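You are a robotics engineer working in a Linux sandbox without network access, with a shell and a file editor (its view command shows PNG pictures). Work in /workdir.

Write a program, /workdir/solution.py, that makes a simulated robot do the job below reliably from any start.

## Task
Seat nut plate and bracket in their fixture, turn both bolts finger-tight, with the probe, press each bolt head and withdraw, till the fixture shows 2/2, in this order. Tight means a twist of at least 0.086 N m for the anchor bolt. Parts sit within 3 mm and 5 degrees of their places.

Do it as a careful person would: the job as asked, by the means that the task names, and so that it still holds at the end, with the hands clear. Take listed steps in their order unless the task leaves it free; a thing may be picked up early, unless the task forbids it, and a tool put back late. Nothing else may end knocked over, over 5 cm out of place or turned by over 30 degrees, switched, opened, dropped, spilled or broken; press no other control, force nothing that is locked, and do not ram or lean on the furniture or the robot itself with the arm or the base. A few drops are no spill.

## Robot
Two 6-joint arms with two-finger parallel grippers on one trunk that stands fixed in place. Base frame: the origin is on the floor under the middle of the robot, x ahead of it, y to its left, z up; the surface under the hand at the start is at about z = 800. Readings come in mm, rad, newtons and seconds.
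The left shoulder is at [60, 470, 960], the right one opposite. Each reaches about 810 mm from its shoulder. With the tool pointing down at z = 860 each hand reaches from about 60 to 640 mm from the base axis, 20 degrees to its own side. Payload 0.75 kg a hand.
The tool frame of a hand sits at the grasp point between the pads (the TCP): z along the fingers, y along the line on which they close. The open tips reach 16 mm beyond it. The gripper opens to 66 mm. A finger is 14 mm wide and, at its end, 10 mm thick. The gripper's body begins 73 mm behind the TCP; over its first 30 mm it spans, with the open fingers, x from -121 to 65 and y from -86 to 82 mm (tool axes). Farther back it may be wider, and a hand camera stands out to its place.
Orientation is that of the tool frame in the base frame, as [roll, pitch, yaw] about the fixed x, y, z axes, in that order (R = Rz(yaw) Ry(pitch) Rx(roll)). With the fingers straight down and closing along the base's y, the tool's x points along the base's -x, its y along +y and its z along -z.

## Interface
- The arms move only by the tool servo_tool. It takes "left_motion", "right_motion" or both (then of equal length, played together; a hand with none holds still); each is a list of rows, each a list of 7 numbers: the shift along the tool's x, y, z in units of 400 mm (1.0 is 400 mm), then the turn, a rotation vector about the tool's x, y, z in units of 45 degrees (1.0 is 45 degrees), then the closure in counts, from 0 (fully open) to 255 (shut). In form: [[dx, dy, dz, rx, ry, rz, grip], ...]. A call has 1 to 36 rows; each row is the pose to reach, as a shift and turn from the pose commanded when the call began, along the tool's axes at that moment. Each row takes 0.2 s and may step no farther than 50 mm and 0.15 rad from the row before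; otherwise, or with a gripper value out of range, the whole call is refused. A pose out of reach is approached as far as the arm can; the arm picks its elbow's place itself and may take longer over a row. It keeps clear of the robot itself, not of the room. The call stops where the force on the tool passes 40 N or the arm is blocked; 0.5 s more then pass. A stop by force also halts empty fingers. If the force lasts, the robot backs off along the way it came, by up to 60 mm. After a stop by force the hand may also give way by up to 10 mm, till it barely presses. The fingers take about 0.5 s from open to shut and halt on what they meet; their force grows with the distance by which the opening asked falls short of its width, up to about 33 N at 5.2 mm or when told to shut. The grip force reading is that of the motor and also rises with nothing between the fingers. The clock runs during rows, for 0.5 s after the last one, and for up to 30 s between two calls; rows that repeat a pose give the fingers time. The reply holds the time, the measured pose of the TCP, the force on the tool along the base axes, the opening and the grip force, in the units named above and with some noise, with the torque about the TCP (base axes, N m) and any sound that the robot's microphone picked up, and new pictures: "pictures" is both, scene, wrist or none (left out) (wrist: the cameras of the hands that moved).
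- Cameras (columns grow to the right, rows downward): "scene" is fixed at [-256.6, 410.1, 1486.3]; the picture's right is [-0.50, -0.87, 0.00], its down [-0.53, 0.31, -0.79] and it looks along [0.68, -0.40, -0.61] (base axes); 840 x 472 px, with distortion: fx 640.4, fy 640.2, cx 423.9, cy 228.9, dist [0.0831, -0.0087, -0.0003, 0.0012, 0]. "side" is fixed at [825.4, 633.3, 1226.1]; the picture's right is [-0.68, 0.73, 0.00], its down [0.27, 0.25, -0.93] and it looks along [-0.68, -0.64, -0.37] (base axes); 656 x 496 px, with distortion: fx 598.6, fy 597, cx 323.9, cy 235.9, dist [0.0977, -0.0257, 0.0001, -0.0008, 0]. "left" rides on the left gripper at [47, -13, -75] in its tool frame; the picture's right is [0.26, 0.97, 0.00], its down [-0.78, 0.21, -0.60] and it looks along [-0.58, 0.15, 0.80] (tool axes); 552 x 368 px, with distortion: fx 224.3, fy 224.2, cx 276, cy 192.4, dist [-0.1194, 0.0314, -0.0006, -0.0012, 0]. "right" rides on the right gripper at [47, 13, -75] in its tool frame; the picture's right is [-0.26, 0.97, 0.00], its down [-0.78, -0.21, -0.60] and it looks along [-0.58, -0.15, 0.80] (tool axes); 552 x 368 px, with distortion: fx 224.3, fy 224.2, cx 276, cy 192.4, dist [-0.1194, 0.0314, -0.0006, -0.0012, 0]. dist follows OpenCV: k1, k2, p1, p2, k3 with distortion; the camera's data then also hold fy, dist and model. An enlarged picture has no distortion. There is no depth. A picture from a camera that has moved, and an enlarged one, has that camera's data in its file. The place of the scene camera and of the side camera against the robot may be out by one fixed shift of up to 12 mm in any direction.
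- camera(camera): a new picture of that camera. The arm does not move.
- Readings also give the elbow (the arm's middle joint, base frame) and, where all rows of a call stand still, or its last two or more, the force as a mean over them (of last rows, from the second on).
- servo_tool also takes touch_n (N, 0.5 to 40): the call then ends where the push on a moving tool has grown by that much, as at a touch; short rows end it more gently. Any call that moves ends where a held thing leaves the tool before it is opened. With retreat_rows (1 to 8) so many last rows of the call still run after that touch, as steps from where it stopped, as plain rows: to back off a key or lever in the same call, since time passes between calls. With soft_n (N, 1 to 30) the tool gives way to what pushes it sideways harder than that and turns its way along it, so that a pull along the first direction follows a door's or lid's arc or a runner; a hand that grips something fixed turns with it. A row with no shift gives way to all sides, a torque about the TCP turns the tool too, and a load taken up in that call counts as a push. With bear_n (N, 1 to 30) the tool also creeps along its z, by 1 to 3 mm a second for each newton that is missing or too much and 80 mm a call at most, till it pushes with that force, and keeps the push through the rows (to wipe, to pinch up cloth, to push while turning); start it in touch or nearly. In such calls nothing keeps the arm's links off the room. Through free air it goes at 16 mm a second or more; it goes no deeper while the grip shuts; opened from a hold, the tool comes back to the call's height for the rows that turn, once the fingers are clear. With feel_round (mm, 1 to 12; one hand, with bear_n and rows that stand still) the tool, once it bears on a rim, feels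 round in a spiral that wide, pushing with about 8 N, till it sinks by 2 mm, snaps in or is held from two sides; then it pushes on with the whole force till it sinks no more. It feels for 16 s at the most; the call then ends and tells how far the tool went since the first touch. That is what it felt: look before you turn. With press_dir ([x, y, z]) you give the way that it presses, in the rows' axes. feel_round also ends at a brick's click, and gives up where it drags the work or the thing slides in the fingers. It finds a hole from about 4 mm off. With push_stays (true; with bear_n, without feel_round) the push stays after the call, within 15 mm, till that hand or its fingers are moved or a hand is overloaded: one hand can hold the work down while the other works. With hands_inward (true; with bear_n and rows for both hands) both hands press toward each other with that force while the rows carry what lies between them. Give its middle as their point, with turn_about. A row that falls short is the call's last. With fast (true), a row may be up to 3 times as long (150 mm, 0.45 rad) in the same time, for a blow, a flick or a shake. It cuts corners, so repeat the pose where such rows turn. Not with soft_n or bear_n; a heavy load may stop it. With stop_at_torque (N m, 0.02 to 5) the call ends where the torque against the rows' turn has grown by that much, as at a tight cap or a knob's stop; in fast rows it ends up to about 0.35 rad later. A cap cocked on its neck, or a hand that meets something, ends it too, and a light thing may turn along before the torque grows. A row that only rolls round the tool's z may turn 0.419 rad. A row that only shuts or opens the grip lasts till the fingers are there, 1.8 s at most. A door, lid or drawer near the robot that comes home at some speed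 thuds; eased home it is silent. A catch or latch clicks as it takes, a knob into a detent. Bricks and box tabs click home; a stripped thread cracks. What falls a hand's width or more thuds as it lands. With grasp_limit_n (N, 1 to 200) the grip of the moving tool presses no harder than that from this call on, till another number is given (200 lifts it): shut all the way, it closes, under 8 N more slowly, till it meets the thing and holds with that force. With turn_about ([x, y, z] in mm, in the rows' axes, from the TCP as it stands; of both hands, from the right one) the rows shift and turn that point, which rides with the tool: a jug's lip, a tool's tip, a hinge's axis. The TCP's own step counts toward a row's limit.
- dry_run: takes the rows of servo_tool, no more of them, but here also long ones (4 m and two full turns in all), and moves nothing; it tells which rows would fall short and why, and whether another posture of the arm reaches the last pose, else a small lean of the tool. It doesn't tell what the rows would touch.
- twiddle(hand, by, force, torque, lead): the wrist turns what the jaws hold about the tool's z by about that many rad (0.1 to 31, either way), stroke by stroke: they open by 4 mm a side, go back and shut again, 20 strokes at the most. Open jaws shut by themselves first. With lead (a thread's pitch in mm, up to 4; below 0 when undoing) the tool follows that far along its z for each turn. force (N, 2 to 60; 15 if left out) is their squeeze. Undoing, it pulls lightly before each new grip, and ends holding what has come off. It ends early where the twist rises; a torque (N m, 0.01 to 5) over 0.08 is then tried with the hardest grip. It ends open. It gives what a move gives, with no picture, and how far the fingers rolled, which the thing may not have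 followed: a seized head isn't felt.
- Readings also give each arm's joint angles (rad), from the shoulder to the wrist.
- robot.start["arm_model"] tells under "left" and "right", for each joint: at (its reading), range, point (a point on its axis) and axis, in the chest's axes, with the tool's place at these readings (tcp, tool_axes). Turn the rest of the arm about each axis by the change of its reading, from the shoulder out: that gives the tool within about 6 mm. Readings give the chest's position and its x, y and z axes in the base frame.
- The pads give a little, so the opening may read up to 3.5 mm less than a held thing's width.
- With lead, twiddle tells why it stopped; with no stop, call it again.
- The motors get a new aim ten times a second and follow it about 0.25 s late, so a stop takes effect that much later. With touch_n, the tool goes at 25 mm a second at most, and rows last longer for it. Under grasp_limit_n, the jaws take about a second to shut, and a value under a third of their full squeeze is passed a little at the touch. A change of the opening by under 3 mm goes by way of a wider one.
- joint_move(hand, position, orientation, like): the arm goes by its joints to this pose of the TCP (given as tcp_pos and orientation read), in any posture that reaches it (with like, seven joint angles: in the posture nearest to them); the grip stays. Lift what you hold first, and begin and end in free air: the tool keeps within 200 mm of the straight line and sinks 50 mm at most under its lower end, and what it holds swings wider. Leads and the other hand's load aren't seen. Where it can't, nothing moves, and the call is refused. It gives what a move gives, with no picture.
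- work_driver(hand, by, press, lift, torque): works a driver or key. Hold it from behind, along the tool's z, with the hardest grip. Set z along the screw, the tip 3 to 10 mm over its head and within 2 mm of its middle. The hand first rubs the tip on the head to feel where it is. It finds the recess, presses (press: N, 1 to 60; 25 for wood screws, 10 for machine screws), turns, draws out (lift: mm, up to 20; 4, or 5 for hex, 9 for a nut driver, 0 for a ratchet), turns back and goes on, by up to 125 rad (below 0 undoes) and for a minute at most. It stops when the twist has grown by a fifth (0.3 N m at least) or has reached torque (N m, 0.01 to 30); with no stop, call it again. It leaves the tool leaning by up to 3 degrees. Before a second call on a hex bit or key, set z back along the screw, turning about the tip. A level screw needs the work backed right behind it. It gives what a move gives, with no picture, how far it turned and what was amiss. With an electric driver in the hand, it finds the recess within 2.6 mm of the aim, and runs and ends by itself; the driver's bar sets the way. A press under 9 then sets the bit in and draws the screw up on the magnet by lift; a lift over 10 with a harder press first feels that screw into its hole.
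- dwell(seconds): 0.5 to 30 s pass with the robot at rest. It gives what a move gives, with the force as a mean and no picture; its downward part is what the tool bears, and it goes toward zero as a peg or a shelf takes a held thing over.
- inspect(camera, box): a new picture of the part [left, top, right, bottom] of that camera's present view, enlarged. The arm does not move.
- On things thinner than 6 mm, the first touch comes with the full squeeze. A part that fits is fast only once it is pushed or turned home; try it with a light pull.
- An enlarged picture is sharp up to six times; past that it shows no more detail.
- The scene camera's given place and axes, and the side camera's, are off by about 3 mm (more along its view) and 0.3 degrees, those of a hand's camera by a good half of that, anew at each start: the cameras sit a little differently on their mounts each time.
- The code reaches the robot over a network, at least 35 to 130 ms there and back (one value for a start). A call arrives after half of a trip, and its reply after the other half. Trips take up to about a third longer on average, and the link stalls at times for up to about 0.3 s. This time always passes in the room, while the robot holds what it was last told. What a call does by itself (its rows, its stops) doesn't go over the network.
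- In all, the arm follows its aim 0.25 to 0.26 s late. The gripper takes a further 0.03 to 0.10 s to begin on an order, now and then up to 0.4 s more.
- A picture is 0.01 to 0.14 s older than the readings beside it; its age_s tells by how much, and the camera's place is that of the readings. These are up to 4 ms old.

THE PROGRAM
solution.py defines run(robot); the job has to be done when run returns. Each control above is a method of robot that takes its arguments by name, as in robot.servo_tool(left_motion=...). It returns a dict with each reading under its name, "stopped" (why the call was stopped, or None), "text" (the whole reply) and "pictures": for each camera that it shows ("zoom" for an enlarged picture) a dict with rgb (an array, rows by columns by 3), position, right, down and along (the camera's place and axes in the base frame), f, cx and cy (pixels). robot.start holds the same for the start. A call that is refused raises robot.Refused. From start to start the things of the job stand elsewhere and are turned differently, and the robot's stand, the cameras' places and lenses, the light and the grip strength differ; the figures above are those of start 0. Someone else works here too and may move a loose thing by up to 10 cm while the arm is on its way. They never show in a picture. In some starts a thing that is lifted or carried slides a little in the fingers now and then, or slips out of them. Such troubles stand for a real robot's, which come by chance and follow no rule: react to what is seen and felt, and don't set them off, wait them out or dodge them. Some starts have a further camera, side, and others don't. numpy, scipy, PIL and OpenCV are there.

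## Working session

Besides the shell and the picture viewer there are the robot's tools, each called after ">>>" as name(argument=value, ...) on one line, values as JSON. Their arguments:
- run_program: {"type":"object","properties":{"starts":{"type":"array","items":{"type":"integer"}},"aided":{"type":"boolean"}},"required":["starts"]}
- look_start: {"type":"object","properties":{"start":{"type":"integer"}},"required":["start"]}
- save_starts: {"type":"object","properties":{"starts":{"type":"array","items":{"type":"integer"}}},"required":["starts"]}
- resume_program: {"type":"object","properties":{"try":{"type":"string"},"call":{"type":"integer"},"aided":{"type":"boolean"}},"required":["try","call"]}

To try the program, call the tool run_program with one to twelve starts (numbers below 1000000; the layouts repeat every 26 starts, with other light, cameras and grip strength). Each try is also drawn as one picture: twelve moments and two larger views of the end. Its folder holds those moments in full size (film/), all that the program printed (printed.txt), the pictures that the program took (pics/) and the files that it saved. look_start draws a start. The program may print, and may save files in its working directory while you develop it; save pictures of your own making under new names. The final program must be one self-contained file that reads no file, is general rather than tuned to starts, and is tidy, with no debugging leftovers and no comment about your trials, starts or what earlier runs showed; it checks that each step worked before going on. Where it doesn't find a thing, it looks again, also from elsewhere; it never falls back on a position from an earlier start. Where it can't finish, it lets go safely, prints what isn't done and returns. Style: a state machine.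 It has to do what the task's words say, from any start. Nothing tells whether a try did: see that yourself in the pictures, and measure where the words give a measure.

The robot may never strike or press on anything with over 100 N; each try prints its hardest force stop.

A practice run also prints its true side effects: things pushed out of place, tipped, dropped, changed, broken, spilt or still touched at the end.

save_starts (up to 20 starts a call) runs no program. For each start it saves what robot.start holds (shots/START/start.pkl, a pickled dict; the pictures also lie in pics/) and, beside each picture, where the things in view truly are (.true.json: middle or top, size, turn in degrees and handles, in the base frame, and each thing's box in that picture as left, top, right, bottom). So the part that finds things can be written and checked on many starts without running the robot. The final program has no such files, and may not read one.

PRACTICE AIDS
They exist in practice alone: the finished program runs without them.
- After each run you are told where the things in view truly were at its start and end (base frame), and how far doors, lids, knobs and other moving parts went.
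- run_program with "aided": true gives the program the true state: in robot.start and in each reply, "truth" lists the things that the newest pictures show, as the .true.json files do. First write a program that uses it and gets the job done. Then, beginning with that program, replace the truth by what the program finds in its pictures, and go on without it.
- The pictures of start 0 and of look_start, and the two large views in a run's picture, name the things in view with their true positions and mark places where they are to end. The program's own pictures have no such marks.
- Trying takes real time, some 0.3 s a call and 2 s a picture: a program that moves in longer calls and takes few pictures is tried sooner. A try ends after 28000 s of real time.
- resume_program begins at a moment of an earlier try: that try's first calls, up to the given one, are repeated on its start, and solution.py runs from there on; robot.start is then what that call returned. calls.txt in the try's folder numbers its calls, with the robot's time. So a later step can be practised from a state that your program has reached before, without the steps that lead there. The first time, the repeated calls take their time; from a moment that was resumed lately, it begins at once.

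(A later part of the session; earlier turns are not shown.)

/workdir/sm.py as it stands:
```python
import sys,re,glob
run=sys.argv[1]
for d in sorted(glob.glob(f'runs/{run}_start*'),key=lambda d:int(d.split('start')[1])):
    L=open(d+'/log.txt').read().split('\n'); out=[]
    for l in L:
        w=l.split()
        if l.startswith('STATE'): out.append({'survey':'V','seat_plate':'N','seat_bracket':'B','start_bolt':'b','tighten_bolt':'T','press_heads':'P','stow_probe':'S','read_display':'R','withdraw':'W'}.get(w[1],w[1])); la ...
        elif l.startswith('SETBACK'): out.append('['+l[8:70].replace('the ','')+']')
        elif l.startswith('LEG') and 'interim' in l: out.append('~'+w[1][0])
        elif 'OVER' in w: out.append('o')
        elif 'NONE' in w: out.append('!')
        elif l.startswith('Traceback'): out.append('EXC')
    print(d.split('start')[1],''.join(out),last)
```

```bash
cd /workdir && for s in 62 66 52; do echo "=== $s"; grep -v -E "fit |settle|gap asked|EXAM|SWING" runs/037_start$s/log.txt | cut -c1-200 | tail -75; done
```

```text
=== 62
LOCATED second bolt [332.4 660.7 809.7] tilt 65.0 TRUE ([328.0, 660.0, 809.0], -68.0, 66) 4 calls 56s
RAKE [332.38 660.74 809.74]
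   SCAN second bolt [([338, 661, 811], 0.54, 1.0), ([338, 661, 813], 0.52, 1.0), ([338, 661, 810], 0.5, 1.0), ([338, 661, 810], 0.5, 1.0), ([343, 665, 811], 0.47, 1.0)]
    133 servo_tool TEXT ['left hand out of reach, approached as far as the arm can: row 5 (row 5: joint 5 at its end (1 is at the shoulder); short by 35.0 mm and 0.0 rad)']
    134 servo_tool TEXT ['left hand out of reach, approached as far as the arm can: row 1 (row 1: joint 5 at its end (1 is at the shoulder); short by 5.0 mm and 0.035 rad)']
SETBACK the left arm is held up
STATE survey 134 28 min
   SCAN second bolt [([338, 662, 811], 0.54, 1.0), ([337, 662, 813], 0.51, 1.0), ([338, 662, 809], 0.5, 1.0), ([338, 662, 809], 0.5, 1.0), ([343, 665, 810], 0.47, 1.0)]
LOCATED second bolt [337.1 662.3 812.2] tilt 111.6 TRUE ([334.0, 664.0, 811.0], -58.0, 105) 11 calls 145s
STATE seat_plate 161 31 min
SITS nut plate 207.0076281170838 [ -7.07 165.18 -12.34   0.21   0.33 117.35]
LEG nut plate left cost 0.2  w 23.8 at [ 0.  0. 20.] lean 0/0 0.5s
    178 TRUTHNEW nut plate [332.0, 404.0, 824.0] 28.0 0
   ENDFOR nut plate [-18.   0.  12.] hold [ 0.2  0.1 19.8] tilt 1.7
    180 TRUTHNEW nut plate [336.0, 325.0, 862.0] -28.0 1
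    181 TRUTHNEW nut plate [339.0, 246.0, 872.0] -86.0 1
    182 TRUTHNEW nut plate [340.0, 241.0, 847.0] -89.0 1
    185 TRUTHNEW nut plate [339.0, 242.0, 837.0] -90.0 1
    188 TRUTHNEW nut plate [339.0, 240.0, 831.0] -90.0 1
    192 TRUTHNEW nut plate [339.0, 241.0, 825.0] -90.0 1
    198 TRUTHNEW nut plate [340.0, 240.0, 819.0] -90.0 0
STATE seat_plate 199 33 min
LOCATED nut plate [343.9 240.6 817.7] tilt 3.8 TRUE ([340.0, 240.0, 819.0], -90.0, 0) 6 calls 34s
SITS nut plate 1.5244265569006912 [-0.08  0.44 -1.24  0.54  3.78  0.74]
STATE seat_bracket 205 33 min
SITS bracket 281.1381023289093 [101.81 254.4  -26.22   0.27   0.25  -7.82]
LEG bracket left cost 3.7  w 3 at [30.  0. 38.] lean 0/0 8.0s
    223 TRUTHNEW anchor bracket [446.0, 495.0, 833.0] -98.0 1
   ENDFOR bracket [-11.   0.  39.] hold [29.5 -0.4 37.5] tilt 1.1
    225 TRUTHNEW anchor bracket [357.0, 267.0, 937.0] -91.0 1
    226 TRUTHNEW anchor bracket [345.0, 240.0, 882.0] -90.0 1
    229 TRUTHNEW anchor bracket [346.0, 241.0, 870.0] -90.0 2
    233 TRUTHNEW anchor bracket [346.0, 240.0, 862.0] -90.0 2
    235 TRUTHNEW anchor bracket [346.0, 240.0, 856.0] -90.0 2
    239 TRUTHNEW anchor bracket [352.0, 240.0, 847.0] -90.0 16
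STATE seat_bracket 240 35 min
LOCATED bracket [355.4 239.9 847.3] tilt 15.8 TRUE ([352.0, 240.0, 847.0], -90.0, 16) 9 calls 64s
SITS bracket 12.8494538516505 [-0.24 -0.15  3.14 -0.78 15.75  0.35]
STATE seat_bracket 257 37 min
LOCATED bracket [352.  239.2 845.6] tilt 2.9 TRUE ([348.0, 240.0, 845.0], -90.0, 3) 9 calls 63s
SITS bracket 2.964293904757223 [ 0.78 -0.3   0.82  0.46  2.82  0.47]
STATE start_bolt 266 38 min
HOLE second bolt [  2.95 399.87 -18.99] 111.80866768338875 ([334.0, 664.0, 811.0], -58.0, 105)
LEG second bolt left cost 13.0 interim w 16 at [-13.  -3.  25.] lean 16/30 66.1s
SETBACK the second bolt is not where it was
STATE start_bolt 272 40 min
LOCATED second bolt [337. 664. 812.] tilt 112.5 TRUE ([334.0, 664.0, 811.0], -58.0, 105) 8 calls 79s
HOLE second bolt [  2.73 400.39 -19.08] 112.50119821747111 ([334.0, 664.0, 811.0], -58.0, 105)
LEG second bolt left cost 12.9 interim w 16 at [-9.  9. 25.] lean 16/31 48.7s
    286 servo_tool TEXT ['left hand out of reach, approached as far as the arm can: row 5 (row 5: joint 5 at its end (1 is at the shoulder); short by 30.0 mm and 0.0 rad)']
SETBACK the left arm is held up
STATE start_bolt 286 42 min
    288 servo_tool TEXT ['left hand out of reach, approached as far as the arm can: row 1 (row 1: joint 5 at its end (1 is at the shoulder); short by 41.0 mm and 0.087 rad)']
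HOLE second bolt [  2.73 400.39 -19.08] 112.50119821747111 ([334.0, 664.0, 811.0], -58.0, 105)
LEG second bolt left cost 12.9 interim w 16 at [-9.  9. 25.] lean 16/31 73.2s
    292 servo_tool TEXT ['left hand out of reach, approached as far as the arm can: row 1 (row 1: joint 5 at its end (1 is at the shoulder); short by 26.0 mm and 0.017 rad)']
SETBACK the left arm is held up
STATE start_bolt 292 44 min
    294 servo_tool TEXT ['left hand out of reach, approached as far as the arm can: row 1 (row 1: joint 5 at its end (1 is at the shoulder); short by 38.0 mm and 0.105 rad)']
HOLE second bolt [  2.73 400.39 -19.08] 112.50119821747111 ([334.0, 664.0, 811.0], -58.0, 105)
LEG second bolt left cost 12.9 interim w 16 at [-9.  9. 25.] lean 16/31 61.9s
    298 servo_tool TEXT ['left hand out of reach, approached as far as the arm can: row 1 (row 1: joint 5 at its end (1 is at the shoulder); short by 24.0 mm and 0.017 rad)']
SETBACK the left arm is held up
STATE start_bolt 298 45 min
    300 servo_tool TEXT ['left hand out of reach, approached as far as the arm can: row 1 (row 1: joint 5 at its end (1 is at the shoulder); short by 38.0 mm and 0.105 rad)']
HOLE second bolt [  2.73 400.39 -19.08] 112.50119821747111 ([334.0, 664.0, 811.0], -58.0, 105)
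LEG second bolt left cost 12.9 interim w 16 at [-9.  9. 25.] lean 16/31 76.7s
    304 servo_tool TEXT ['left hand out of reach, approached as far as the arm can: row 1 (row 1: joint 5 at its end (1 is at the shoulder); short by 24.0 mm and 0.017 rad)']
SETBACK the left arm is held up
STATE start_bolt 304 47 min
    306 servo_tool TEXT ['left hand out of reach, approached as far as the arm can: row 1 (row 1: joint 5 at its end (1 is at the shoulder); short by 40.0 mm and 0.122 rad)']
HOLE second bolt [  2.73 400.39 -19.08] 112.50119821747111 ([334.0, 664.0, 811.0], -58.0, 105)
LEG second bolt left cost 12.9 interim w 16 at [-9.  9. 25.] lean 16/31 46.4s
    310 servo_tool TEXT ['left hand out of reach, approached as far as the arm can: row 1 (row 1: joint 5 at its end (1 is at the shoulder); short by 24.0 mm and 0.017 rad)']
SETBACK the left arm is held up
=== 66
   ENDFOR probe [-29. 420.   0.] hold [ -2.    1.2 149.6] tilt 0.8
    158 TRUTHNEW probe [413.0, 250.0, 957.0] -142.0 0
    159 TRUTHNEW probe [326.0, 552.0, 915.0] -109.0 1
    160 TRUTHNEW probe [325.0, 559.0, 912.0] -108.0 1
    162 TRUTHNEW probe [324.0, 560.0, 900.0] -108.0 0
    164 TRUTHNEW probe [325.0, 559.0, 894.0] -108.0 0
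LOCATED probe [333.1 556.9 890. ] tilt 0.1 TRUE ([325.0, 559.0, 890.0], -108.0, 0) 6 calls 31s
LEG bracket left cost 0.3 interim w 3 at [30. -0. 38.] lean 0/0 213.5s
    191 TRUTHNEW anchor bracket [415.0, 395.0, 832.0] 107.0 2
   ENDFOR bracket [ 41. 260.   0.] hold [29.6  0.1 38.4] tilt 1.5
    193 TRUTHNEW anchor bracket [397.0, 398.0, 841.0] 150.0 0
    195 TRUTHNEW anchor bracket [397.0, 398.0, 830.0] 151.0 1
    197 TRUTHNEW anchor bracket [397.0, 399.0, 823.0] 151.0 0
LOCATED bracket [404.  394.9 818.9] tilt 0.1 TRUE ([397.0, 398.0, 819.0], 151.0, 0) 4 calls 26s
LEG bracket left cost 0.2 interim w 3 at [29. -0. 38.] lean 0/0 181.1s
   ENDFOR bracket [ 41. 260.   0.] hold [29.6 -0.3 38.6] tilt 0.8
LOCATED bracket [403.9 395.8 818.9] tilt 0.2 TRUE ([397.0, 398.0, 819.0], 151.0, 0) 4 calls 46s
LEG bracket left cost 0.2 interim w 3 at [29. -0. 38.] lean 0/0 217.6s
   ENDFOR bracket [ 41. 260.  -0.] hold [29.6  0.7 38.4] tilt 0.6
LOCATED bracket [403.8 395.7 818.9] tilt 0.1 TRUE ([397.0, 398.0, 819.0], 151.0, 0) 4 calls 31s
LEG bracket left cost 0.2 interim w 3 at [30. -0. 38.] lean 0/0 81.2s
   ENDFOR bracket [ 41. 260.  -0.] hold [29.6 -0.7 37.5] tilt 0.8
LOCATED bracket [403.7 395.8 818.9] tilt 0.2 TRUE ([397.0, 398.0, 819.0], 151.0, 0) 4 calls 23s
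LEG bracket left cost 0.2 interim w 3 at [30. -0. 38.] lean 0/0 74.1s
   ENDFOR bracket [ 41. 260.  -0.] hold [29.5  0.1 37.1] tilt 0.4
LOCATED bracket [403.7 395.8 818.9] tilt 0.1 TRUE ([397.0, 398.0, 819.0], 151.0, 0) 4 calls 19s
LEG bracket left cost 0.2 interim w 3 at [30. -0. 38.] lean 0/0 73.9s
   ENDFOR bracket [ 41. 260.  -0.] hold [29.5  0.2 37.8] tilt 0.4
LOCATED bracket [405.2 395.3 818.9] tilt 0.1 TRUE ([398.0, 398.0, 819.0], 151.0, 0) 4 calls 18s
LEG bracket left cost 0.2 interim w 3 at [30. -0. 38.] lean 0/0 66.5s
   ENDFOR bracket [ 41. 260.  -0.] hold [29.6 -0.1 37.7] tilt 1.0
LOCATED bracket [404.9 395.7 818.9] tilt 0.2 TRUE ([398.0, 397.0, 819.0], 151.0, 0) 4 calls 15s
SETBACK the nut plate could not be gripped as it has to be
STATE seat_plate 383 57 min
SITS nut plate 190.46551140856678 [-19.78 126.12 -12.16   0.05  -0.04  94.13]
LEG bracket left cost 0.2 interim w 3 at [30. -0. 38.] lean 0/0 63.1s
   ENDFOR bracket [ 41. 260.  -0.] hold [29.6 -0.1 37.8] tilt 0.9
LOCATED bracket [403.8 395.3 818.9] tilt 0.1 TRUE ([397.0, 397.0, 819.0], 151.0, 0) 4 calls 18s
LEG bracket left cost 0.2 interim w 3 at [30. -0. 38.] lean 0/0 79.3s
   ENDFOR bracket [ 41. 260.  -0.] hold [29.5  0.2 38.3] tilt 0.6
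LOCATED bracket [404.2 395.5 818.9] tilt 0.2 TRUE ([397.0, 397.0, 819.0], 151.0, 0) 4 calls 16s
LEG bracket left cost 0.2 interim w 3 at [30. -0. 38.] lean 0/0 57.9s
   ENDFOR bracket [ 41. 259.  -0.] hold [29.7  0.4 38.5] tilt 1.0
LOCATED bracket [405.3 395.3 818.9] tilt 0.2 TRUE ([398.0, 397.0, 819.0], 151.0, 0) 4 calls 20s
LEG bracket left cost 0.2 interim w 3 at [30. -0. 38.] lean 0/0 61.3s
   ENDFOR bracket [ 41. 260.  -0.] hold [29.6 -0.  37.7] tilt 0.9
LOCATED bracket [405.1 395.1 818.9] tilt 0.1 TRUE ([398.0, 397.0, 819.0], 151.0, 0) 4 calls 17s
LEG bracket left cost 0.2 interim w 3 at [30. -0. 38.] lean 0/0 58.7s
   ENDFOR bracket [ 41. 259.  -0.] hold [29.6 -0.2 37.6] tilt 0.8
LOCATED bracket [404.3 395.5 818.9] tilt 0.1 TRUE ([397.0, 397.0, 819.0], 151.0, 0) 4 calls 18s
LEG bracket left cost 0.2 interim w 3 at [30. -0. 38.] lean 0/0 64.5s
   ENDFOR bracket [ 41. 259.  -0.] hold [29.6  0.  38. ] tilt 1.0
LOCATED bracket [405.2 395.8 818.9] tilt 0.1 TRUE ([398.0, 397.0, 819.0], 151.0, 0) 4 calls 22s
LEG bracket left cost 0.2 interim w 3 at [29. -0. 38.] lean 0/0 72.7s
   ENDFOR bracket [ 41. 259.  -0.] hold [29.7 -0.  38.3] tilt 0.9
LOCATED bracket [404.3 395.6 818.9] tilt 0.1 TRUE ([397.0, 396.0, 819.0], 151.0, 0) 4 calls 22s
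LEG bracket left cost 0.2 interim w 3 at [30. -0. 38.] lean 0/0 68.0s
   ENDFOR bracket [ 41. 260.  -0.] hold [29.6 -0.3 38. ] tilt 0.7
LOCATED bracket [405.1 395.4 818.9] tilt 0.1 TRUE ([398.0, 396.0, 819.0], 151.0, 0) 4 calls 21s
SETBACK the nut plate could not be gripped as it has to be
STATE seat_plate 609 77 min
SITS nut plate 190.47784652169753 [-19.8  126.14 -12.13   0.06  -0.05  94.16]
LEG bracket left cost 0.2 interim w 3 at [30. -0. 38.] lean 0/0 78.6s
SETBACK the bracket has left the hand
STATE seat_plate 627 79 min
    628 servo_tool TEXT ['stopped in row 1 (left hand): the held thing left the tool; the commanded pose is now the measured one']
SETBACK the left arm stopped in row 1 (left hand): the held thing left the tool; the commanded pose is now the measured one
STATE seat_plate 628 79 min
SITS nut plate 190.4751420587618 [-19.81 126.14 -12.13   0.06  -0.05  94.16]
LOCATED bracket [403.1 396.7 818.9] tilt 0.1 TRUE ([396.0, 397.0, 819.0], 151.0, 0) 4 calls 17s
LEG bracket left cost 0.2 interim w 3 at [30. -0. 38.] lean 0/0 78.9s
   ENDFOR bracket [ 41. 259.  -0.] hold [29.7 -0.  37.7] tilt 1.2
LOCATED bracket [405.3 395.2 818.9] tilt 0.1 TRUE ([398.0, 396.0, 819.0], 150.0, 0) 4 calls 23s
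LEG bracket left cost 0.2 interim w 3 at [30. -0. 38.] lean 0/0 71.3s
   ENDFOR bracket [ 41. 259.  -0.] hold [29.7 -0.1 38.4] tilt 1.1
=== 52
   SCAN second bolt [([334, 73, 844], 0.63, 1.0), ([253, 26, 813], 0.62, 1.0), ([252, 25, 811], 0.6, 1.0), ([335, 73, 843], 0.59, 1.0), ([404, 249, 823], 0.43, 0.69)]
LOCATED second bolt [252.6  28.7 812.4] tilt 111.8 TRUE ([259.0, 26.0, 811.0], 131.0, 112) 23 calls 531s
STATE seat_plate 91 23 min
SITS nut plate 213.0070835855728 [ 16.6  177.81 -12.15   0.15   0.21 119.81]
LEG nut plate left cost 0.1  w 23.8 at [ 0.  0. 20.] lean 0/0 0.5s
    106 TRUTHNEW nut plate [356.0, 318.0, 821.0] -150.0 1
   ENDFOR nut plate [-18.  -0.  12.] hold [ 0.   0.  19.1] tilt 1.9
    108 TRUTHNEW nut plate [347.0, 237.0, 911.0] 155.0 1
    109 TRUTHNEW nut plate [341.0, 151.0, 922.0] 97.0 2
    110 TRUTHNEW nut plate [340.0, 141.0, 848.0] 90.0 2
    113 TRUTHNEW nut plate [342.0, 141.0, 836.0] 91.0 1
   SWUNG
    117 TRUTHNEW nut plate [340.0, 140.0, 830.0] 90.0 1
    121 TRUTHNEW nut plate [340.0, 138.0, 823.0] 90.0 3
STATE seat_plate 131 25 min
LOCATED nut plate [333.7 141.8 820.4] tilt 3.3 TRUE ([340.0, 139.0, 823.0], 90.0, 4) 9 calls 77s
SITS nut plate 4.812276343835522 [ 1.5  -0.5   1.58 -3.23  0.34  0.31]
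LEG nut plate left cost 0.5  w 23.8 at [-0. -1. 20.] lean 0/3 1.2s
   ENDFOR nut plate [-18.  -0.  12.] hold [ 0.  -1.7 18.5] tilt 4.1
   SWUNG
STATE seat_plate 180 28 min
LOCATED nut plate [332.  142.9 817.8] tilt 2.8 TRUE ([340.0, 140.0, 819.0], 91.0, 0) 9 calls 56s
SITS nut plate 1.7700441006205698 [-0.38  1.24 -1.08  0.43  2.75  0.82]
STATE seat_bracket 189 29 min
SITS bracket 207.5253155061115 [120.48 159.03 -26.16   0.08   0.08  -6.79]
LEG probe left cost 0.3 interim w 34 at [ -0.   0. 150.] lean 0/0 25.8s
    200 TRUTHNEW probe [456.0, 146.0, 904.0] -64.0 0
   ENDFOR probe [-37. 380.   0.] hold [ -0.   -0.  149.4] tilt 0.5
    202 TRUTHNEW probe [408.0, 276.0, 913.0] -57.0 0
    203 TRUTHNEW probe [321.0, 515.0, 904.0] -42.0 1
    207 TRUTHNEW probe [324.0, 518.0, 893.0] -42.0 1
LOCATED probe [312.5 521.9 890.1] tilt 0.1 TRUE ([323.0, 519.0, 890.0], -42.0, 0) 4 calls 20s
LEG bracket left cost 9.1  w 3 at [ 30. -12.  38.] lean 0/0 96.9s
    232 TRUTHNEW anchor bracket [466.0, 299.0, 835.0] -97.0 1
   ENDFOR bracket [-11.  -0.  39.] hold [ 29.8 -14.1  37.4] tilt 0.8
    234 TRUTHNEW anchor bracket [498.0, 277.0, 827.0] -94.0 13
    234 servo_tool TEXT ['stopped in row 10 (left hand): the held thing left the tool; the commanded pose is now the measured one']
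SETBACK the left arm stopped in row 10 (left hand): the held thing left the tool; the commanded pose is now the measured one
STATE seat_bracket 234 34 min
   SCAN bracket [([490, 280, 826], 0.74, 0.89), ([490, 281, 827], 0.72, 0.89), ([490, 282, 827], 0.68, 0.89), ([490, 282, 829], 0.66, 0.88), ([445, 276, 889], 0.23, 0.91)]
   SCAN bracket [([489, 282, 827], 0.64, 0.97), ([489, 282, 828], 0.63, 0.97), ([487, 232, 835], 0.31, 0.92), ([485, 230, 830], 0.29, 0.95), ([341, 198, 828], 0.27, 0.5)]
   SCAN bracket [([487, 312, 838], 0.38, 0.98), ([485, 227, 833], 0.35, 0.93), ([486, 304, 846], 0.31, 0.97), ([484, 228, 831], 0.31, 0.92), ([424, 193, 900], 0.2, 0.95)]
   SCAN bracket [([369, 224, 822], 0.54, 0.66), ([367, 225, 828], 0.49, 0.76), ([485, 250, 829], 0.3, 1.0), ([486, 250, 829], 0.29, 1.0), ([460, 292, 832], 0.2, 0.82)]
   SCAN bracket [([526, -62, 824], 0.39, 0.81), ([484, 249, 841], 0.38, 0.89), ([347, 142, 828], 0.48, 0.32), ([485, 251, 840], 0.36, 0.89), ([421, 570, 820], 0.31, 1.0)]
   SCAN bracket [([253, 64, 824], 0.36, 0.94), ([253, 64, 824], 0.36, 0.95), ([253, 35, 822], 0.35, 0.96), ([486, 194, 832], 0.32, 0.85), ([492, 174, 831], 0.3, 0.82)]
   SCAN bracket [([317, 124, 827], 0.52, 0.24), ([253, -66, 818], 0.35, 0.95), ([253, -70, 818], 0.34, 0.96), ([317, 121, 826], 0.46, 0.29), ([253, -71, 818], 0.33, 0.97)]
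SETBACK the bracket is nowhere to be seen
STATE seat_bracket 346 52 min
   SCAN bracket [([490, 281, 827], 0.72, 0.88), ([490, 281, 827], 0.7, 0.88), ([490, 281, 829], 0.68, 0.88), ([490, 280, 829], 0.67, 0.88), ([445, 274, 888], 0.22, 0.88)]
   SCAN bracket [([488, 280, 830], 0.64, 0.89), ([489, 280, 827], 0.62, 0.9), ([486, 229, 834], 0.34, 0.92), ([484, 228, 831], 0.29, 0.94), ([487, 366, 853], 0.2, 0.81)]
   SCAN bracket [([488, 312, 837], 0.37, 0.93), ([485, 225, 834], 0.35, 0.9), ([484, 226, 834], 0.35, 0.9), ([487, 310, 846], 0.34, 0.93), ([423, 192, 902], 0.18, 0.95)]
   SCAN bracket [([487, 247, 828], 0.29, 1.0), ([486, 247, 830], 0.28, 1.0), ([318, 168, 832], 0.27, 0.66), ([462, 289, 832], 0.19, 0.81), ([505, 363, 820], 0.18, 1.0)]
   SCAN bracket [([527, -62, 821], 0.4, 0.8), ([335, 220, 819], 0.43, 0.4), ([348, 140, 828], 0.45, 0.31), ([430, 570, 821], 0.32, 1.0), ([422, 570, 819], 0.31, 1.0)]
   SCAN bracket [([497, 47, 864], 0.36, 0.99), ([486, 193, 833], 0.36, 0.8), ([253, 62, 824], 0.35, 0.95), ([494, 178, 828], 0.35, 0.82), ([488, 195, 829], 0.33, 0.84)]
   SCAN bracket [([383, 574, 819], 0.31, 0.75), ([253, -70, 818], 0.31, 0.96), ([334, 220, 822], 0.29, 0.66), ([335, 220, 822], 0.28, 0.66), ([403, -94, 827], 0.26, 0.8)]
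SETBACK the bracket is nowhere to be seen
STATE seat_bracket 438 61 min
   SCAN bracket [([490, 279, 827], 0.71, 0.92), ([490, 281, 828], 0.71, 0.92), ([490, 281, 827], 0.71, 0.92), ([490, 281, 828], 0.68, 0.92), ([429, 287, 817], 0.19, 0.93)]
   SCAN bracket [([489, 280, 829], 0.65, 0.87), ([488, 280, 830], 0.64, 0.87), ([486, 229, 836], 0.34, 0.92), ([488, 230, 834], 0.29, 0.91), ([487, 366, 855], 0.21, 0.79)]
   SCAN bracket [([487, 310, 839], 0.39, 0.92), ([487, 310, 841], 0.39, 0.91), ([485, 227, 833], 0.36, 0.86), ([488, 193, 830], 0.26, 1.0), ([423, 190, 903], 0.2, 0.95)]
   SCAN bracket [([486, 247, 830], 0.3, 1.0), ([488, 247, 828], 0.28, 1.0), ([463, 290, 833], 0.2, 0.78), ([439, 262, 863], 0.2, 1.0), ([460, 291, 834], 0.18, 0.8)]
   SCAN bracket [([527, -62, 823], 0.39, 0.78), ([484, 248, 840], 0.38, 0.89), ([348, 136, 828], 0.46, 0.32), ([335, 220, 818], 0.43, 0.41), ([430, 570, 821], 0.32, 1.0)]
   SCAN bracket [([500, 49, 860], 0.37, 1.0), ([253, 62, 824], 0.36, 0.97), ([253, 65, 825], 0.35, 0.96), ([491, 196, 826], 0.32, 0.82), ([488, 194, 830], 0.3, 0.81)]
   SCAN bracket [([253, -67, 818], 0.34, 0.94), ([253, -70, 819], 0.34, 0.96), ([253, -70, 819], 0.34, 0.96), ([253, -70, 819], 0.33, 0.96), ([379, 575, 821], 0.3, 0.75)]
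SETBACK the bracket is nowhere to be seen
STATE seat_bracket 542 72 min
   SCAN bracket [([490, 281, 827], 0.72, 0.91), ([490, 279, 827], 0.72, 0.91), ([490, 281, 828], 0.71, 0.9), ([490, 281, 828], 0.68, 0.9), ([429, 281, 817], 0.19, 0.92)]
   SCAN bracket [([488, 280, 830], 0.63, 0.82), ([490, 280, 825], 0.59, 0.83), ([486, 229, 835], 0.35, 0.93), ([485, 228, 831], 0.29, 0.95), ([489, 385, 856], 0.21, 0.75)]
   SCAN bracket [([487, 310, 839], 0.4, 0.91), ([487, 310, 841], 0.38, 0.9), ([485, 226, 833], 0.35, 0.85), ([487, 193, 833], 0.27, 0.97), ([423, 191, 902], 0.2, 0.95)]
   SCAN bracket [([487, 247, 828], 0.29, 1.0), ([487, 246, 828], 0.28, 1.0), ([462, 289, 832], 0.2, 0.81), ([438, 262, 865], 0.19, 1.0), ([460, 291, 835], 0.19, 0.81)]
   SCAN bracket [([526, -62, 823], 0.39, 0.79), ([484, 248, 838], 0.36, 0.88), ([531, 22, 815], 0.33, 0.93), ([430, 570, 820], 0.31, 1.0), ([259, 440, 829], 0.31, 0.99)]
   SCAN bracket [([253, 64, 824], 0.38, 0.93), ([253, 37, 819], 0.38, 0.94), ([499, 52, 860], 0.37, 0.99), ([253, 64, 824], 0.37, 0.96), ([470, 144, 820], 0.33, 0.61)]
   SCAN bracket [([253, -67, 818], 0.34, 0.95), ([253, -70, 818], 0.34, 0.95), ([253, -67, 818], 0.34, 0.95), ([318, 123, 828], 0.46, 0.3), ([253, -70, 818], 0.33, 0.96)]
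SETBACK the bracket is nowhere to be seen
STATE seat_bracket 646 85 min
```

```bash
cd /workdir && grep -v -E "fit |settle|gap asked|SWING" runs/037_start66/log.txt | cut -c1-200 | sed -n 28,75p; echo ======; grep -v -E "fit |gap asked" runs/037_start52/log.txt | cut -c1-200 | awk '/LEG bracket/{f=1} f{print; n++} n>40{exit}'
```

```text
LOCATED bracket [422.  392.6 819. ] tilt 0.1 TRUE ([417.0, 396.0, 819.0], 107.0, 0) 5 calls 164s
   SCAN nut plate [([311, 345, 799], 0.9, 1.0), ([311, 345, 799], 0.9, 1.0), ([311, 345, 798], 0.89, 1.0), ([311, 345, 798], 0.89, 1.0), ([540, 577, 793], 0.51, 0.89)]
    56 EXAM nut plate 1 here [0.9, 0.9, 0.9, 0.9] both -0.21 
    58 EXAM nut plate 2 here [0.88, 0.88, 0.88, 0.88] both 0.87 [312.8 345.3 806.1] tilt 0.5
LOCATED nut plate [314.1 345.2 806.9] tilt 0.1 TRUE ([308.0, 349.0, 807.0], -112.0, 0) 4 calls 76s
   SCAN first bolt [([254, 157, 809], 0.75, 1.0), ([254, 157, 809], 0.75, 1.0), ([254, 158, 809], 0.74, 1.0), ([254, 157, 808], 0.73, 1.0), ([352, 72, 838], 0.56, 1.0)]
    61 EXAM first bolt 1 here [0.79, 0.77, 0.76, 0.74] both -0.21 
    64 EXAM first bolt 2 here [0.7, 0.69, 0.68, 0.68] both 0.71 [256.6 158.4 813.1] tilt 3.3
LOCATED first bolt [257.  158.6 812.7] tilt 0.0 TRUE ([253.0, 160.0, 813.0], 20.0, 0) 6 calls 160s
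   SCAN second bolt [([454, -2, 813], 0.7, 1.0), ([454, -1, 814], 0.65, 1.0), ([345, 68, 844], 0.6, 1.0), ([353, 66, 822], 0.58, 0.95), ([352, 70, 838], 0.64, 0.5)]
    67 EXAM second bolt 1 here [0.76, 0.76, 0.74, 0.74] both -0.21 
    69 EXAM second bolt 2 here [0.66, 0.65, 0.64, 0.62] both 0.68 [454.8  -1.2 812.7] tilt 0.9
LOCATED second bolt [454.6  -1.  812.8] tilt 0.0 TRUE ([452.0, 4.0, 813.0], -130.0, 0) 5 calls 233s
LAY first bolt 5.546174570155046
    87 TRUTHNEW anchor bolt [275.0, 158.0, 811.0] 88.0 112
    87 servo_tool TEXT ['stopped in row 6 (left hand): the held thing left the tool; the commanded pose is now the measured one']
SETBACK the left arm stopped in row 6 (left hand): the held thing left the tool; the commanded pose is now the measured one
STATE survey 87 18 min
    107 EXAM first bolt 1 here [0.32, 0.29, 0.28, 0.27] both -0.21 
    110 EXAM first bolt 2 here [0.58, 0.56, 0.55, 0.53] both 0.53 [279.1 156.5 810.2] tilt 113.8
    113 EXAM first bolt 3 here [0.53, 0.5, 0.49, 0.49] both 0.53 [279.1 156.5 810.2] tilt 113.8
LOCATED first bolt [279.1 156.5 812.3] tilt 112.0 TRUE ([275.0, 158.0, 811.0], 88.0, 112) 10 calls 136s
STATE seat_plate 113 21 min
SITS nut plate 221.22401591424477 [-29.67 208.6  -12.14   0.21   0.01 158.76]
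LEG nut plate left cost 0.3  w 23.8 at [ 0.  0. 20.] lean 0/0 0.5s
    127 TRUTHNEW nut plate [307.0, 349.0, 823.0] -112.0 1
   ENDFOR nut plate [-18.   0.  12.] hold [-0.  -0.2 19.9] tilt 0.8
    129 TRUTHNEW nut plate [317.0, 276.0, 831.0] -168.0 1
    130 TRUTHNEW nut plate [319.0, 265.0, 807.0] -176.0 0
    130 servo_tool TEXT ['stopped in row 8 (left hand): the held thing left the tool; the commanded pose is now the measured one']
SETBACK the left arm stopped in row 8 (left hand): the held thing left the tool; the commanded pose is now the measured one
STATE seat_plate 130 22 min
    136 EXAM nut plate 1 here [0.89, 0.88, 0.88, 0.88] both -0.21 
    138 EXAM nut plate 2 here [0.85, 0.84, 0.84, 0.84] both 0.87 [324.9 263.1 805. ] tilt 0.5
LOCATED nut plate [324.8 263.3 806.9] tilt 0.0 TRUE ([319.0, 265.0, 807.0], -176.0, 0) 4 calls 30s
SITS nut plate 190.8776962894782 [-19.54 126.51 -12.1    0.05  -0.06  94.1 ]
LEG probe left cost 2.6 interim w 34 at [ -2.   1. 150.] lean 16/16 325.3s
    156 TRUTHNEW probe [464.0, 64.0, 906.0] -162.0 1
   ENDFOR probe [-29. 420.   0.] hold [ -2.    1.2 149.6] tilt 0.8
    158 TRUTHNEW probe [413.0, 250.0, 957.0] -142.0 0
    159 TRUTHNEW probe [326.0, 552.0, 915.0] -109.0 1
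    160 TRUTHNEW probe [325.0, 559.0, 912.0] -108.0 1
    162 TRUTHNEW probe [324.0, 560.0, 900.0] -108.0 0
    164 TRUTHNEW probe [325.0, 559.0, 894.0] -108.0 0
    172 EXAM probe 1 here [0.8, 0.8, 0.69, 0.6] both -0.21 
    174 EXAM probe 2 here [0.77, 0.77, 0.77, 0.77] both -0.21 
    176 EXAM probe 3 here [0.68, 0.68, 0.68, 0.68] both 0.74 [333.1 556.6 890.7] tilt 0.1
LOCATED probe [333.1 556.9 890. ] tilt 0.1 TRUE ([325.0, 559.0, 890.0], -108.0, 0) 6 calls 31s
======
LEG bracket left cost 9.1  w 3 at [ 30. -12.  38.] lean 0/0 96.9s
    225 settle 3 [-1.05  3.41 -7.89 -0.08  0.11  0.15] -> [-0.81  0.    1.9  -0.3  -0.31  0.14] z 856.1 F [-16.7   7.    0. ]
    226 settle 0 [-0.23 -0.27  0.57 -0.18 -0.09 -0.24] -> [-0.23 -0.27  0.57 -0.18 -0.09 -0.24] z 837.4 F [ 5.  -1.2  7. ]
    230 settle 3 [ 0.01  0.56  0.81 -0.26 -0.11 -0.22] -> [ 0.22  0.27  0.07 -0.1  -0.47 -0.07] z 837.9 F [-11.    4.3   1.5]
    232 TRUTHNEW anchor bracket [466.0, 299.0, 835.0] -97.0 1
   SWING bracket 0.72 -> 0.73 x1.00 [-0.13  1.42  0.49 -0.71 -0.2   0.03]
   ENDFOR bracket [-11.  -0.  39.] hold [ 29.8 -14.1  37.4] tilt 0.8
    234 TRUTHNEW anchor bracket [498.0, 277.0, 827.0] -94.0 13
    234 servo_tool TEXT ['stopped in row 10 (left hand): the held thing left the tool; the commanded pose is now the measured one']
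SETBACK the left arm stopped in row 10 (left hand): the held thing left the tool; the commanded pose is now the measured one
STATE seat_bracket 234 34 min
    240 EXAM bracket 1 here [0.22, 0.2, 0.19, 0.18] both -0.21 
    242 EXAM bracket 2 here [0.29, 0.29, 0.27, 0.27] both 0.24 [464.4 287.3 847.2] tilt 23.7
   SCAN bracket [([490, 280, 826], 0.74, 0.89), ([490, 281, 827], 0.72, 0.89), ([490, 282, 827], 0.68, 0.89), ([490, 282, 829], 0.66, 0.88), ([445, 276, 889], 0.23, 0.91)]
    246 EXAM bracket 1 here [0.81, 0.81, 0.81, 0.81] both -0.21 
    248 EXAM bracket 2 here [0.7, 0.7, 0.7, 0.7] both -0.21 
    250 EXAM bracket 3 here [0.82, 0.82, 0.82, 0.82] both -0.21 
    252 EXAM bracket 4 here [0.87, 0.86, 0.86, 0.86] both -0.21 
   SCAN bracket [([489, 282, 827], 0.64, 0.97), ([489, 282, 828], 0.63, 0.97), ([487, 232, 835], 0.31, 0.92), ([485, 230, 830], 0.29, 0.95), ([341, 198, 828], 0.27, 0.5)]
    258 EXAM bracket 1 here [0.81, 0.81, 0.81, 0.81] both -0.21 
    260 EXAM bracket 2 here [0.69, 0.69, 0.69, 0.69] both -0.21 
    262 EXAM bracket 3 here [0.82, 0.82, 0.82, 0.82] both -0.21 
    264 EXAM bracket 4 here [0.87, 0.87, 0.87, 0.87] both -0.21 
   SCAN bracket [([487, 312, 838], 0.38, 0.98), ([485, 227, 833], 0.35, 0.93), ([486, 304, 846], 0.31, 0.97), ([484, 228, 831], 0.31, 0.92), ([424, 193, 900], 0.2, 0.95)]
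    270 EXAM bracket 1 here [0.79, 0.79, 0.79, 0.79] both -0.21 
    272 EXAM bracket 2 here [0.7, 0.7, 0.7, 0.7] both -0.21 
    274 EXAM bracket 3 here [0.82, 0.82, 0.82, 0.82] both -0.21 
    276 EXAM bracket 4 here [0.87, 0.86, 0.86, 0.86] both -0.21 
   SCAN bracket [([369, 224, 822], 0.54, 0.66), ([367, 225, 828], 0.49, 0.76), ([485, 250, 829], 0.3, 1.0), ([486, 250, 829], 0.29, 1.0), ([460, 292, 832], 0.2, 0.82)]
    283 EXAM bracket 1 here [np.float64(0.45), np.float64(0.44), np.float64(0.44), np.float64(0.44)] both -0.21 
    286 EXAM bracket 2 here [np.float64(0.38), np.float64(0.33), np.float64(0.32), np.float64(0.3)] both -0.21 
   SCAN bracket [([526, -62, 824], 0.39, 0.81), ([484, 249, 841], 0.38, 0.89), ([347, 142, 828], 0.48, 0.32), ([485, 251, 840], 0.36, 0.89), ([421, 570, 820], 0.31, 1.0)]
    299 EXAM bracket 1 here [0.46, 0.46, 0.46, 0.46] both -0.21 
    301 EXAM bracket 2 here [0.38, 0.37, 0.37, 0.37] both -0.21 
    304 EXAM bracket 1 here [0.8, 0.79, 0.79, 0.79] both -0.21 
    306 EXAM bracket 2 here [0.7, 0.7, 0.7, 0.7] both -0.21 
    308 EXAM bracket 3 here [0.81, 0.81, 0.81, 0.81] both -0.21 
    310 EXAM bracket 4 here [0.87, 0.87, 0.87, 0.87] both -0.21 
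   SCAN bracket [([253, 64, 824], 0.36, 0.94), ([253, 64, 824], 0.36, 0.95), ([253, 35, 822], 0.35, 0.96), ([486, 194, 832], 0.32, 0.85), ([492, 174, 831], 0.3, 0.82)]
    324 EXAM bracket 1 here [0.34, 0.33, 0.31, 0.3] both -0.21 
    326 EXAM bracket 2 here [0.4, 0.29, 0.29, 0.28] both -0.21 
```

```bash
cd /workdir && grep -v -E "gap asked|SWING" runs/037_start62/log.txt | cut -c1-200 | awk '/LAY/{f=1} f{print; n++} n>75{exit}'; ls runs/037_start52 | grep -E "f2[2-5]"
```

```text
LAY second bolt 5.205264897942657
    81 fit bolt sup 0.62 seen 1.00 [-1.77 -0.52  3.32  1.06 -0.89 -0.01] sd [3.59 3.37 2.11 5.02 5.03 2.23]
    83 fit bolt sup 0.68 seen 1.00 [-0.77 -0.31  1.44  1.5  -2.31 -0.02] sd [2.74 2.39 1.45 5.02 5.02 0.93]
    86 settle 3 [ 3.74  0.36 -5.91  0.2  -0.12  0.  ] -> [ 0.08 -0.28  1.09  0.03  0.31  0.08] z 853.4 F [-1.   4.4  2.1]
    88 settle 1 [-0.43 -0.68 -1.09  0.09  0.07 -0.11] -> [-0.08  0.21 -0.16  0.33 -0.52  0.2 ] z 837.8 F [-5.5  9.2  2.9]
    89 fit bolt sup 0.68 seen 1.00 [ 0.18  0.03  0.68  1.55 -2.47  0.04] sd [2.61 2.37 1.11 5.02 5.02 0.72]
    89 settle 0 [-0.34  0.24  0.26  0.47 -0.57  0.18] -> [-0.34  0.24  0.26  0.47 -0.57  0.18] z 837.4 F [-5.5  9.2  2.9]
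    93 TRUTHNEW anchor bolt [366.0, 96.0, 830.0] -75.0 3
    94 fit bolt sup 0.78 seen 0.90 [ 0.7   1.17  0.44  4.04 -1.82  1.23] sd [ 1.  1.  1.  1.  1. 10.]
    94 fit bolt sup 0.78 seen 0.87 [ 0.75  1.28  0.47  4.55 -1.96  0.07] sd [2.78 2.48 1.51 5.7  5.18 4.4 ]
   ENDFOR second bolt [-38. 415.   4.] hold [-4.1  0.5 36.9] tilt 0.6
    95 TRUTHNEW anchor bolt [341.0, 392.0, 857.0] -72.0 44
    96 TRUTHNEW anchor bolt [331.0, 659.0, 828.0] -68.0 66
    97 fit bolt sup 0.70 seen 0.90 [-0.05  1.2  -1.04  2.13 -2.1  -2.12] sd [1.   1.   1.   7.94 4.67 4.14]
    97 fit bolt sup 0.70 seen 0.89 [-0.04  1.28 -1.18  2.38 -2.36 -2.33] sd [1.59 2.13 2.72 3.22 4.62 4.79]
    98 TRUTHNEW anchor bolt [330.0, 660.0, 817.0] -68.0 66
    99 fit bolt sup 0.65 seen 0.90 [-0.02  1.14 -1.02  2.1  -1.97 -1.89] sd [1.   1.   1.   7.92 4.69 4.16]
    99 fit bolt sup 0.65 seen 0.87 [-0.02  1.22 -1.14  2.41 -2.18 -2.06] sd [1.6  2.13 2.72 3.23 4.63 4.77]
    100 TRUTHNEW anchor bolt [330.0, 661.0, 811.0] -68.0 66
    100 settle 0 [-0.82  0.53 -0.95  0.24  0.15  0.09] -> [-0.82  0.53 -0.95  0.24  0.15  0.09] z 826.4 F [3.  1.  4.4]
    103 fit bolt sup 0.66 seen 0.88 [-0.1   0.89 -0.31  1.1  -0.99 -1.54] sd [1.   1.   1.   7.93 4.66 4.17]
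    103 fit bolt sup 0.67 seen 0.88 [-0.1   0.94 -0.43  1.29 -1.15 -1.72] sd [1.6  2.13 2.72 3.22 4.65 4.77]
    108 EXAM second bolt 1 here [0.59, 0.58, 0.57, 0.55] both -0.21 
    110 EXAM second bolt 2 here [0.57, 0.57, 0.57, 0.54] both 0.57 [332.9 660.2 809.4] tilt 62.6
    110 fit bolt sup 0.58 seen 1.00 [ 0.03  1.75  1.44  1.48 -3.23  1.22] sd [3.41 3.66 3.31 3.64 4.94 5.01]
LOCATED second bolt [332.4 660.7 809.7] tilt 65.0 TRUE ([328.0, 660.0, 809.0], -68.0, 66) 4 calls 56s
RAKE [332.38 660.74 809.74]
    113 fit bolt sup 0.48 seen 1.00 [-0.05 -1.44 -0.    1.78 -2.68 -1.28] sd [1.89 2.45 2.91 3.36 4.81 4.87]
    115 settle 2 [ -0.14  -0.96 -17.83   0.14   0.3    0.11] -> [-0.22 -0.39 -1.22  0.54 -0.71 -0.18] z 849.2 F [-1.   0.   5.2]
    120 EXAM second bolt 1 here [0.44, 0.44, 0.44, 0.43] both -0.21 
    122 EXAM second bolt 2 here [0.47, 0.46, 0.45, 0.44] both 0.44 [338.8 662.6 810.6] tilt 107.1
   SCAN second bolt [([338, 661, 811], 0.54, 1.0), ([338, 661, 813], 0.52, 1.0), ([338, 661, 810], 0.5, 1.0), ([338, 661, 810], 0.5, 1.0), ([343, 665, 811], 0.47, 1.0)]
    126 EXAM second bolt 1 here [0.49, 0.48, 0.43, 0.42] both -0.21 
    128 EXAM second bolt 2 here [0.45, 0.44, 0.44, 0.44] both 0.46 [338.6 662.8 811.6] tilt 107.6
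    130 EXAM second bolt 3 here [0.53, 0.52, 0.48, 0.37] both 0.50 [338.1 662.7 810.3] tilt 107.9
    132 EXAM second bolt 4 here [0.52, 0.5, 0.48, 0.46] both 0.50 [338.1 662.7 810.3] tilt 107.9
    133 servo_tool TEXT ['left hand out of reach, approached as far as the arm can: row 5 (row 5: joint 5 at its end (1 is at the shoulder); short by 35.0 mm and 0.0 rad)']
    134 servo_tool TEXT ['left hand out of reach, approached as far as the arm can: row 1 (row 1: joint 5 at its end (1 is at the shoulder); short by 5.0 mm and 0.035 rad)']
SETBACK the left arm is held up
STATE survey 134 28 min
   SCAN second bolt [([338, 662, 811], 0.54, 1.0), ([337, 662, 813], 0.51, 1.0), ([338, 662, 809], 0.5, 1.0), ([338, 662, 809], 0.5, 1.0), ([343, 665, 810], 0.47, 1.0)]
    155 EXAM second bolt 1 here [0.5, 0.49, 0.45, 0.44] both -0.21 
    157 EXAM second bolt 2 here [0.5, 0.46, 0.44, 0.44] both 0.46 [338.7 662.8 811.5] tilt 107.7
    159 EXAM second bolt 3 here [0.53, 0.51, 0.48, 0.38] both 0.51 [338.3 662.8 810. ] tilt 107.9
    161 EXAM second bolt 4 here [0.53, 0.52, 0.49, 0.48] both 0.51 [337.5 662.5 810. ] tilt 103.7
    161 fit bolt sup 0.52 seen 1.00 [-1.65 -1.27 -7.59  3.77 -6.88  0.15] sd [3.98 4.22 4.02 3.58 4.99 5.1 ]
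LOCATED second bolt [337.1 662.3 812.2] tilt 111.6 TRUE ([334.0, 664.0, 811.0], -58.0, 105) 11 calls 145s
STATE seat_plate 161 31 min
SITS nut plate 207.0076281170838 [ -7.07 165.18 -12.34   0.21   0.33 117.35]
LEG nut plate left cost 0.2  w 23.8 at [ 0.  0. 20.] lean 0/0 0.5s
    164 fit plate sup 0.80 seen 1.00 [-0.86 -1.52 -1.23 -0.09  0.02  0.42] sd [3.17 2.8  1.85 0.48 0.57 2.17]
    166 fit plate sup 0.85 seen 1.00 [ 0.42 -0.25  0.21  0.12  0.09  0.31] sd [0.61 0.46 1.08 0.42 0.42 0.31]
    169 settle 3 [-1.42  0.49 -9.25  0.18  0.43  0.47] -> [ 0.33 -0.38  0.77 -0.24 -0.36 -0.02] z 838.5 F [-3.2  2.2  5.4]
    171 settle 1 [-1.22  1.38 -1.7   0.09  0.34 -0.07] -> [ 0.52 -0.14  0.21 -0.   -0.34 -0.04] z 819.0 F [-2.6  0.2  4. ]
    172 fit plate sup 0.82 seen 1.00 [ 0.74  0.15  0.27  0.06 -0.12  0.08] sd [0.52 0.4  0.8  0.33 0.36 0.26]
    176 settle 4 [ 0.82  0.08  0.31  0.03 -0.46 -0.08] -> [0.42 0.49 0.38 0.18 0.08 0.24] z 818.9 F [ 7.1 -0.5 -6.7]
    178 TRUTHNEW nut plate [332.0, 404.0, 824.0] 28.0 0
    179 fit plate sup 0.80 seen 0.87 [-0.47 -0.34 -0.41  0.46  0.21 -0.52] sd [1. 1. 1. 1. 1. 1.]
    179 fit plate sup 0.80 seen 0.87 [-0.55 -0.14 -0.48  1.33  0.56 -0.54] sd [1.8  1.19 2.02 3.62 4.69 3.17]
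   ENDFOR nut plate [-18.   0.  12.] hold [ 0.2  0.1 19.8] tilt 1.7
    180 TRUTHNEW nut plate [336.0, 325.0, 862.0] -28.0 1
    181 TRUTHNEW nut plate [339.0, 246.0, 872.0] -86.0 1
    182 TRUTHNEW nut plate [340.0, 241.0, 847.0] -89.0 1
    183 fit fix sup 0.68 seen 0.31 [-1.29 -0.2   1.5   0.15  0.2   0.12] sd [1.65 1.69 1.   0.36 0.39 0.72]
    184 fit plate sup 0.82 seen 0.88 [ 0.19  0.06 -0.02 -0.1   0.24  0.23] sd [1. 1. 1. 1. 1. 1.]
    184 fit plate sup 0.82 seen 0.88 [ 0.12  0.07  0.   -0.06  0.57  0.24] sd [0.39 1.28 1.44 3.02 1.59 1.05]
    185 TRUTHNEW nut plate [339.0, 242.0, 837.0] -90.0 1
    186 fit fix sup 0.72 seen 0.31 [-0.2   0.46  0.64  0.12 -0.29 -0.01] sd [0.33 0.39 0.55 0.26 0.28 0.3 ]
    187 fit plate sup 0.82 seen 0.88 [ 0.04 -0.01 -0.1  -0.19 -0.17 -0.08] sd [1. 1. 1. 1. 1. 1.]
    187 fit plate sup 0.82 seen 0.88 [ 0.05 -0.02 -0.12 -0.21 -0.25 -0.09] sd [0.35 1.28 1.42 3.02 1.43 1.04]
    188 TRUTHNEW nut plate [339.0, 240.0, 831.0] -90.0 1
    190 settle 2 [-0.51  0.86 -0.76 -0.09  0.14  0.17] -> [-0.39  0.4  -0.45 -0.15  0.06  0.15] z 842.0 F [-1.   0.4  2.1]
    192 TRUTHNEW nut plate [339.0, 241.0, 825.0] -90.0 1
    196 fit fix sup 0.72 seen 0.29 [ 0.19  0.01  0.22  0.12 -0.2  -0.02] sd [0.34 0.37 0.44 0.25 0.26 0.26]
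    197 fit plate sup 0.80 seen 0.89 [ 0.06  0.04 -0.27  1.18  0.03 -0.02] sd [1. 1. 1. 1. 1. 1.]
    197 fit plate sup 0.79 seen 0.89 [ 0.02  0.06 -0.2   1.3   0.24 -0.02] sd [0.33 1.28 1.42 3.02 1.38 1.04]
f220_bracket.jpg
f222_bracket.jpg
f227_bracket.jpg
f233_bracket.jpg
f240_exam.jpg
f242_exam.jpg
f246_exam.jpg
f248_exam.jpg
f250_exam.jpg
f252_exam.jpg
f258_exam.jpg
```

```bash
cd /workdir && for d in runs/03[0-7]_start*; do n=$(grep -c -E "SETBACK.*(left the tool|has left the hand)" $d/log.txt); l=$(grep -c "^LEG" $d/log.txt); if [ "$n" != "0" ]; then echo "$d drops $n legs $l"; grep -B3 -E "SETBACK.*(left the tool|has left the hand)" $d/log.txt | grep TRUTHNEW | cut -c1-120; fi; done; ls -d runs/03[0-7]_start* | wc -l; python sm.py 037
```

```text
runs/030_start10 drops 1 legs 6
runs/034_start18 drops 1 legs 4
runs/035_start1 drops 2 legs 5
runs/035_start10 drops 1 legs 8
    134 TRUTHNEW anchor bracket [433.0, 440.0, 819.0] -97.0 0
runs/036_start52 drops 1 legs 5
    329 TRUTHNEW anchor bolt [288.0, 25.0, 811.0] 125.0 112
runs/036_start55 drops 1 legs 5
runs/036_start56 drops 2 legs 9
runs/036_start65 drops 1 legs 9
    90 TRUTHNEW nut plate [422.0, 166.0, 807.0] 90.0 0
runs/037_start52 drops 1 legs 4
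    234 TRUTHNEW anchor bracket [498.0, 277.0, 827.0] -94.0 13
runs/037_start64 drops 1 legs 7
    224 TRUTHNEW anchor bolt [273.0, -138.0, 811.0] -119.0 112
runs/037_start65 drops 1 legs 8
    241 TRUTHNEW anchor bolt [471.0, 346.0, 829.0] 89.0 100
    242 TRUTHNEW anchor bolt [494.0, 341.0, 811.0] -81.0 105
runs/037_start66 drops 4 legs 20
    87 TRUTHNEW anchor bolt [275.0, 158.0, 811.0] 88.0 112
    129 TRUTHNEW nut plate [317.0, 276.0, 831.0] -168.0 1
    130 TRUTHNEW nut plate [319.0, 265.0, 807.0] -176.0 0
50
52 VNNNB~p[left arm stopped in row 10 (left hand): held thing lef]B[bracket is nowhere to be seen]B[bracket is nowhere to be seen]B[bracket is nowhere to be seen]B[bracket is nowhere to be seen]B ['646', '85']
55 VNNBBBbobTbobTPS!SRW ['611', '51']
56 VNNBBbobTbobTPS!SRW ['582', '45']
57 VNNB~pBbobTbobTPS!SRW ['632', '50']
59 V[left arm is held up]V[row 1 steps farther than a row can; nothing moved]V[row 1 steps farther than a row can; nothing moved]V[row 1 steps farther than a row can; nothing moved]V[row 1 steps farther than a row can; nothing moved]V[row 1 steps farther than a row can; nothing moved]V[row 1 steps farther than a row can; nothing moved] ['122', '23']
60 V[left arm is held up]V[left arm is held up]V[left arm is held up]V[left arm is held up]V[left arm is held up]V[left arm is held up]V[left arm is held up] ['114', '15']
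61 VNNBBb[fingers missed first bolt]bobTb[second bolt is not where it was]b~s~s[second bolt is not where it was]b~sobTPSSRW ['613', '53']
62 V[left arm is held up]VNNBBBb~s[second bolt is not where it was]b~s[left arm is held up]b~s[left arm is held up]b~s[left arm is held up]b~s[left arm is held up]b~s[left arm is held up] ['304', '47']
64 VNNBBb[right arm stopped in row 7 (right hand): held thing le]b~fobTbobTPSSRW ['630', '52']
65 VNNBBBb~f~f[left arm stopped in row 15 (left hand): held thing lef]b~fobTbobTPSSRW ['699', '54']
66 V[left arm stopped in row 6 (left hand): held thing left]VN[left arm stopped in row 8 (left hand): held thing left]N~p~b~b~b~b~b~b~b[nut plate could not be gripped as it has to be]N~b~b~b~b~b~b~b~b[nut plate could not be gripped as it has to be]N~b[bracket has left hand]N[left arm stopped in row 1 (left hand): held thing left]N~b~b ['628', '79']
78 V[left arm is held up]V[row 5 steps farther than a row can; nothing moved]V[row 5 steps farther than a row can; nothing moved]V[left arm stopped in row 2 (left hand): force on to]V[left arm stopped in row 4 (left hand): force on to]V[left arm stopped in row 4 (left hand): force on to]V[left arm stopped in row 4 (left hand): force on to] ['181', '33']
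```

View /workdir/runs/037_start52/f252_exam.jpg

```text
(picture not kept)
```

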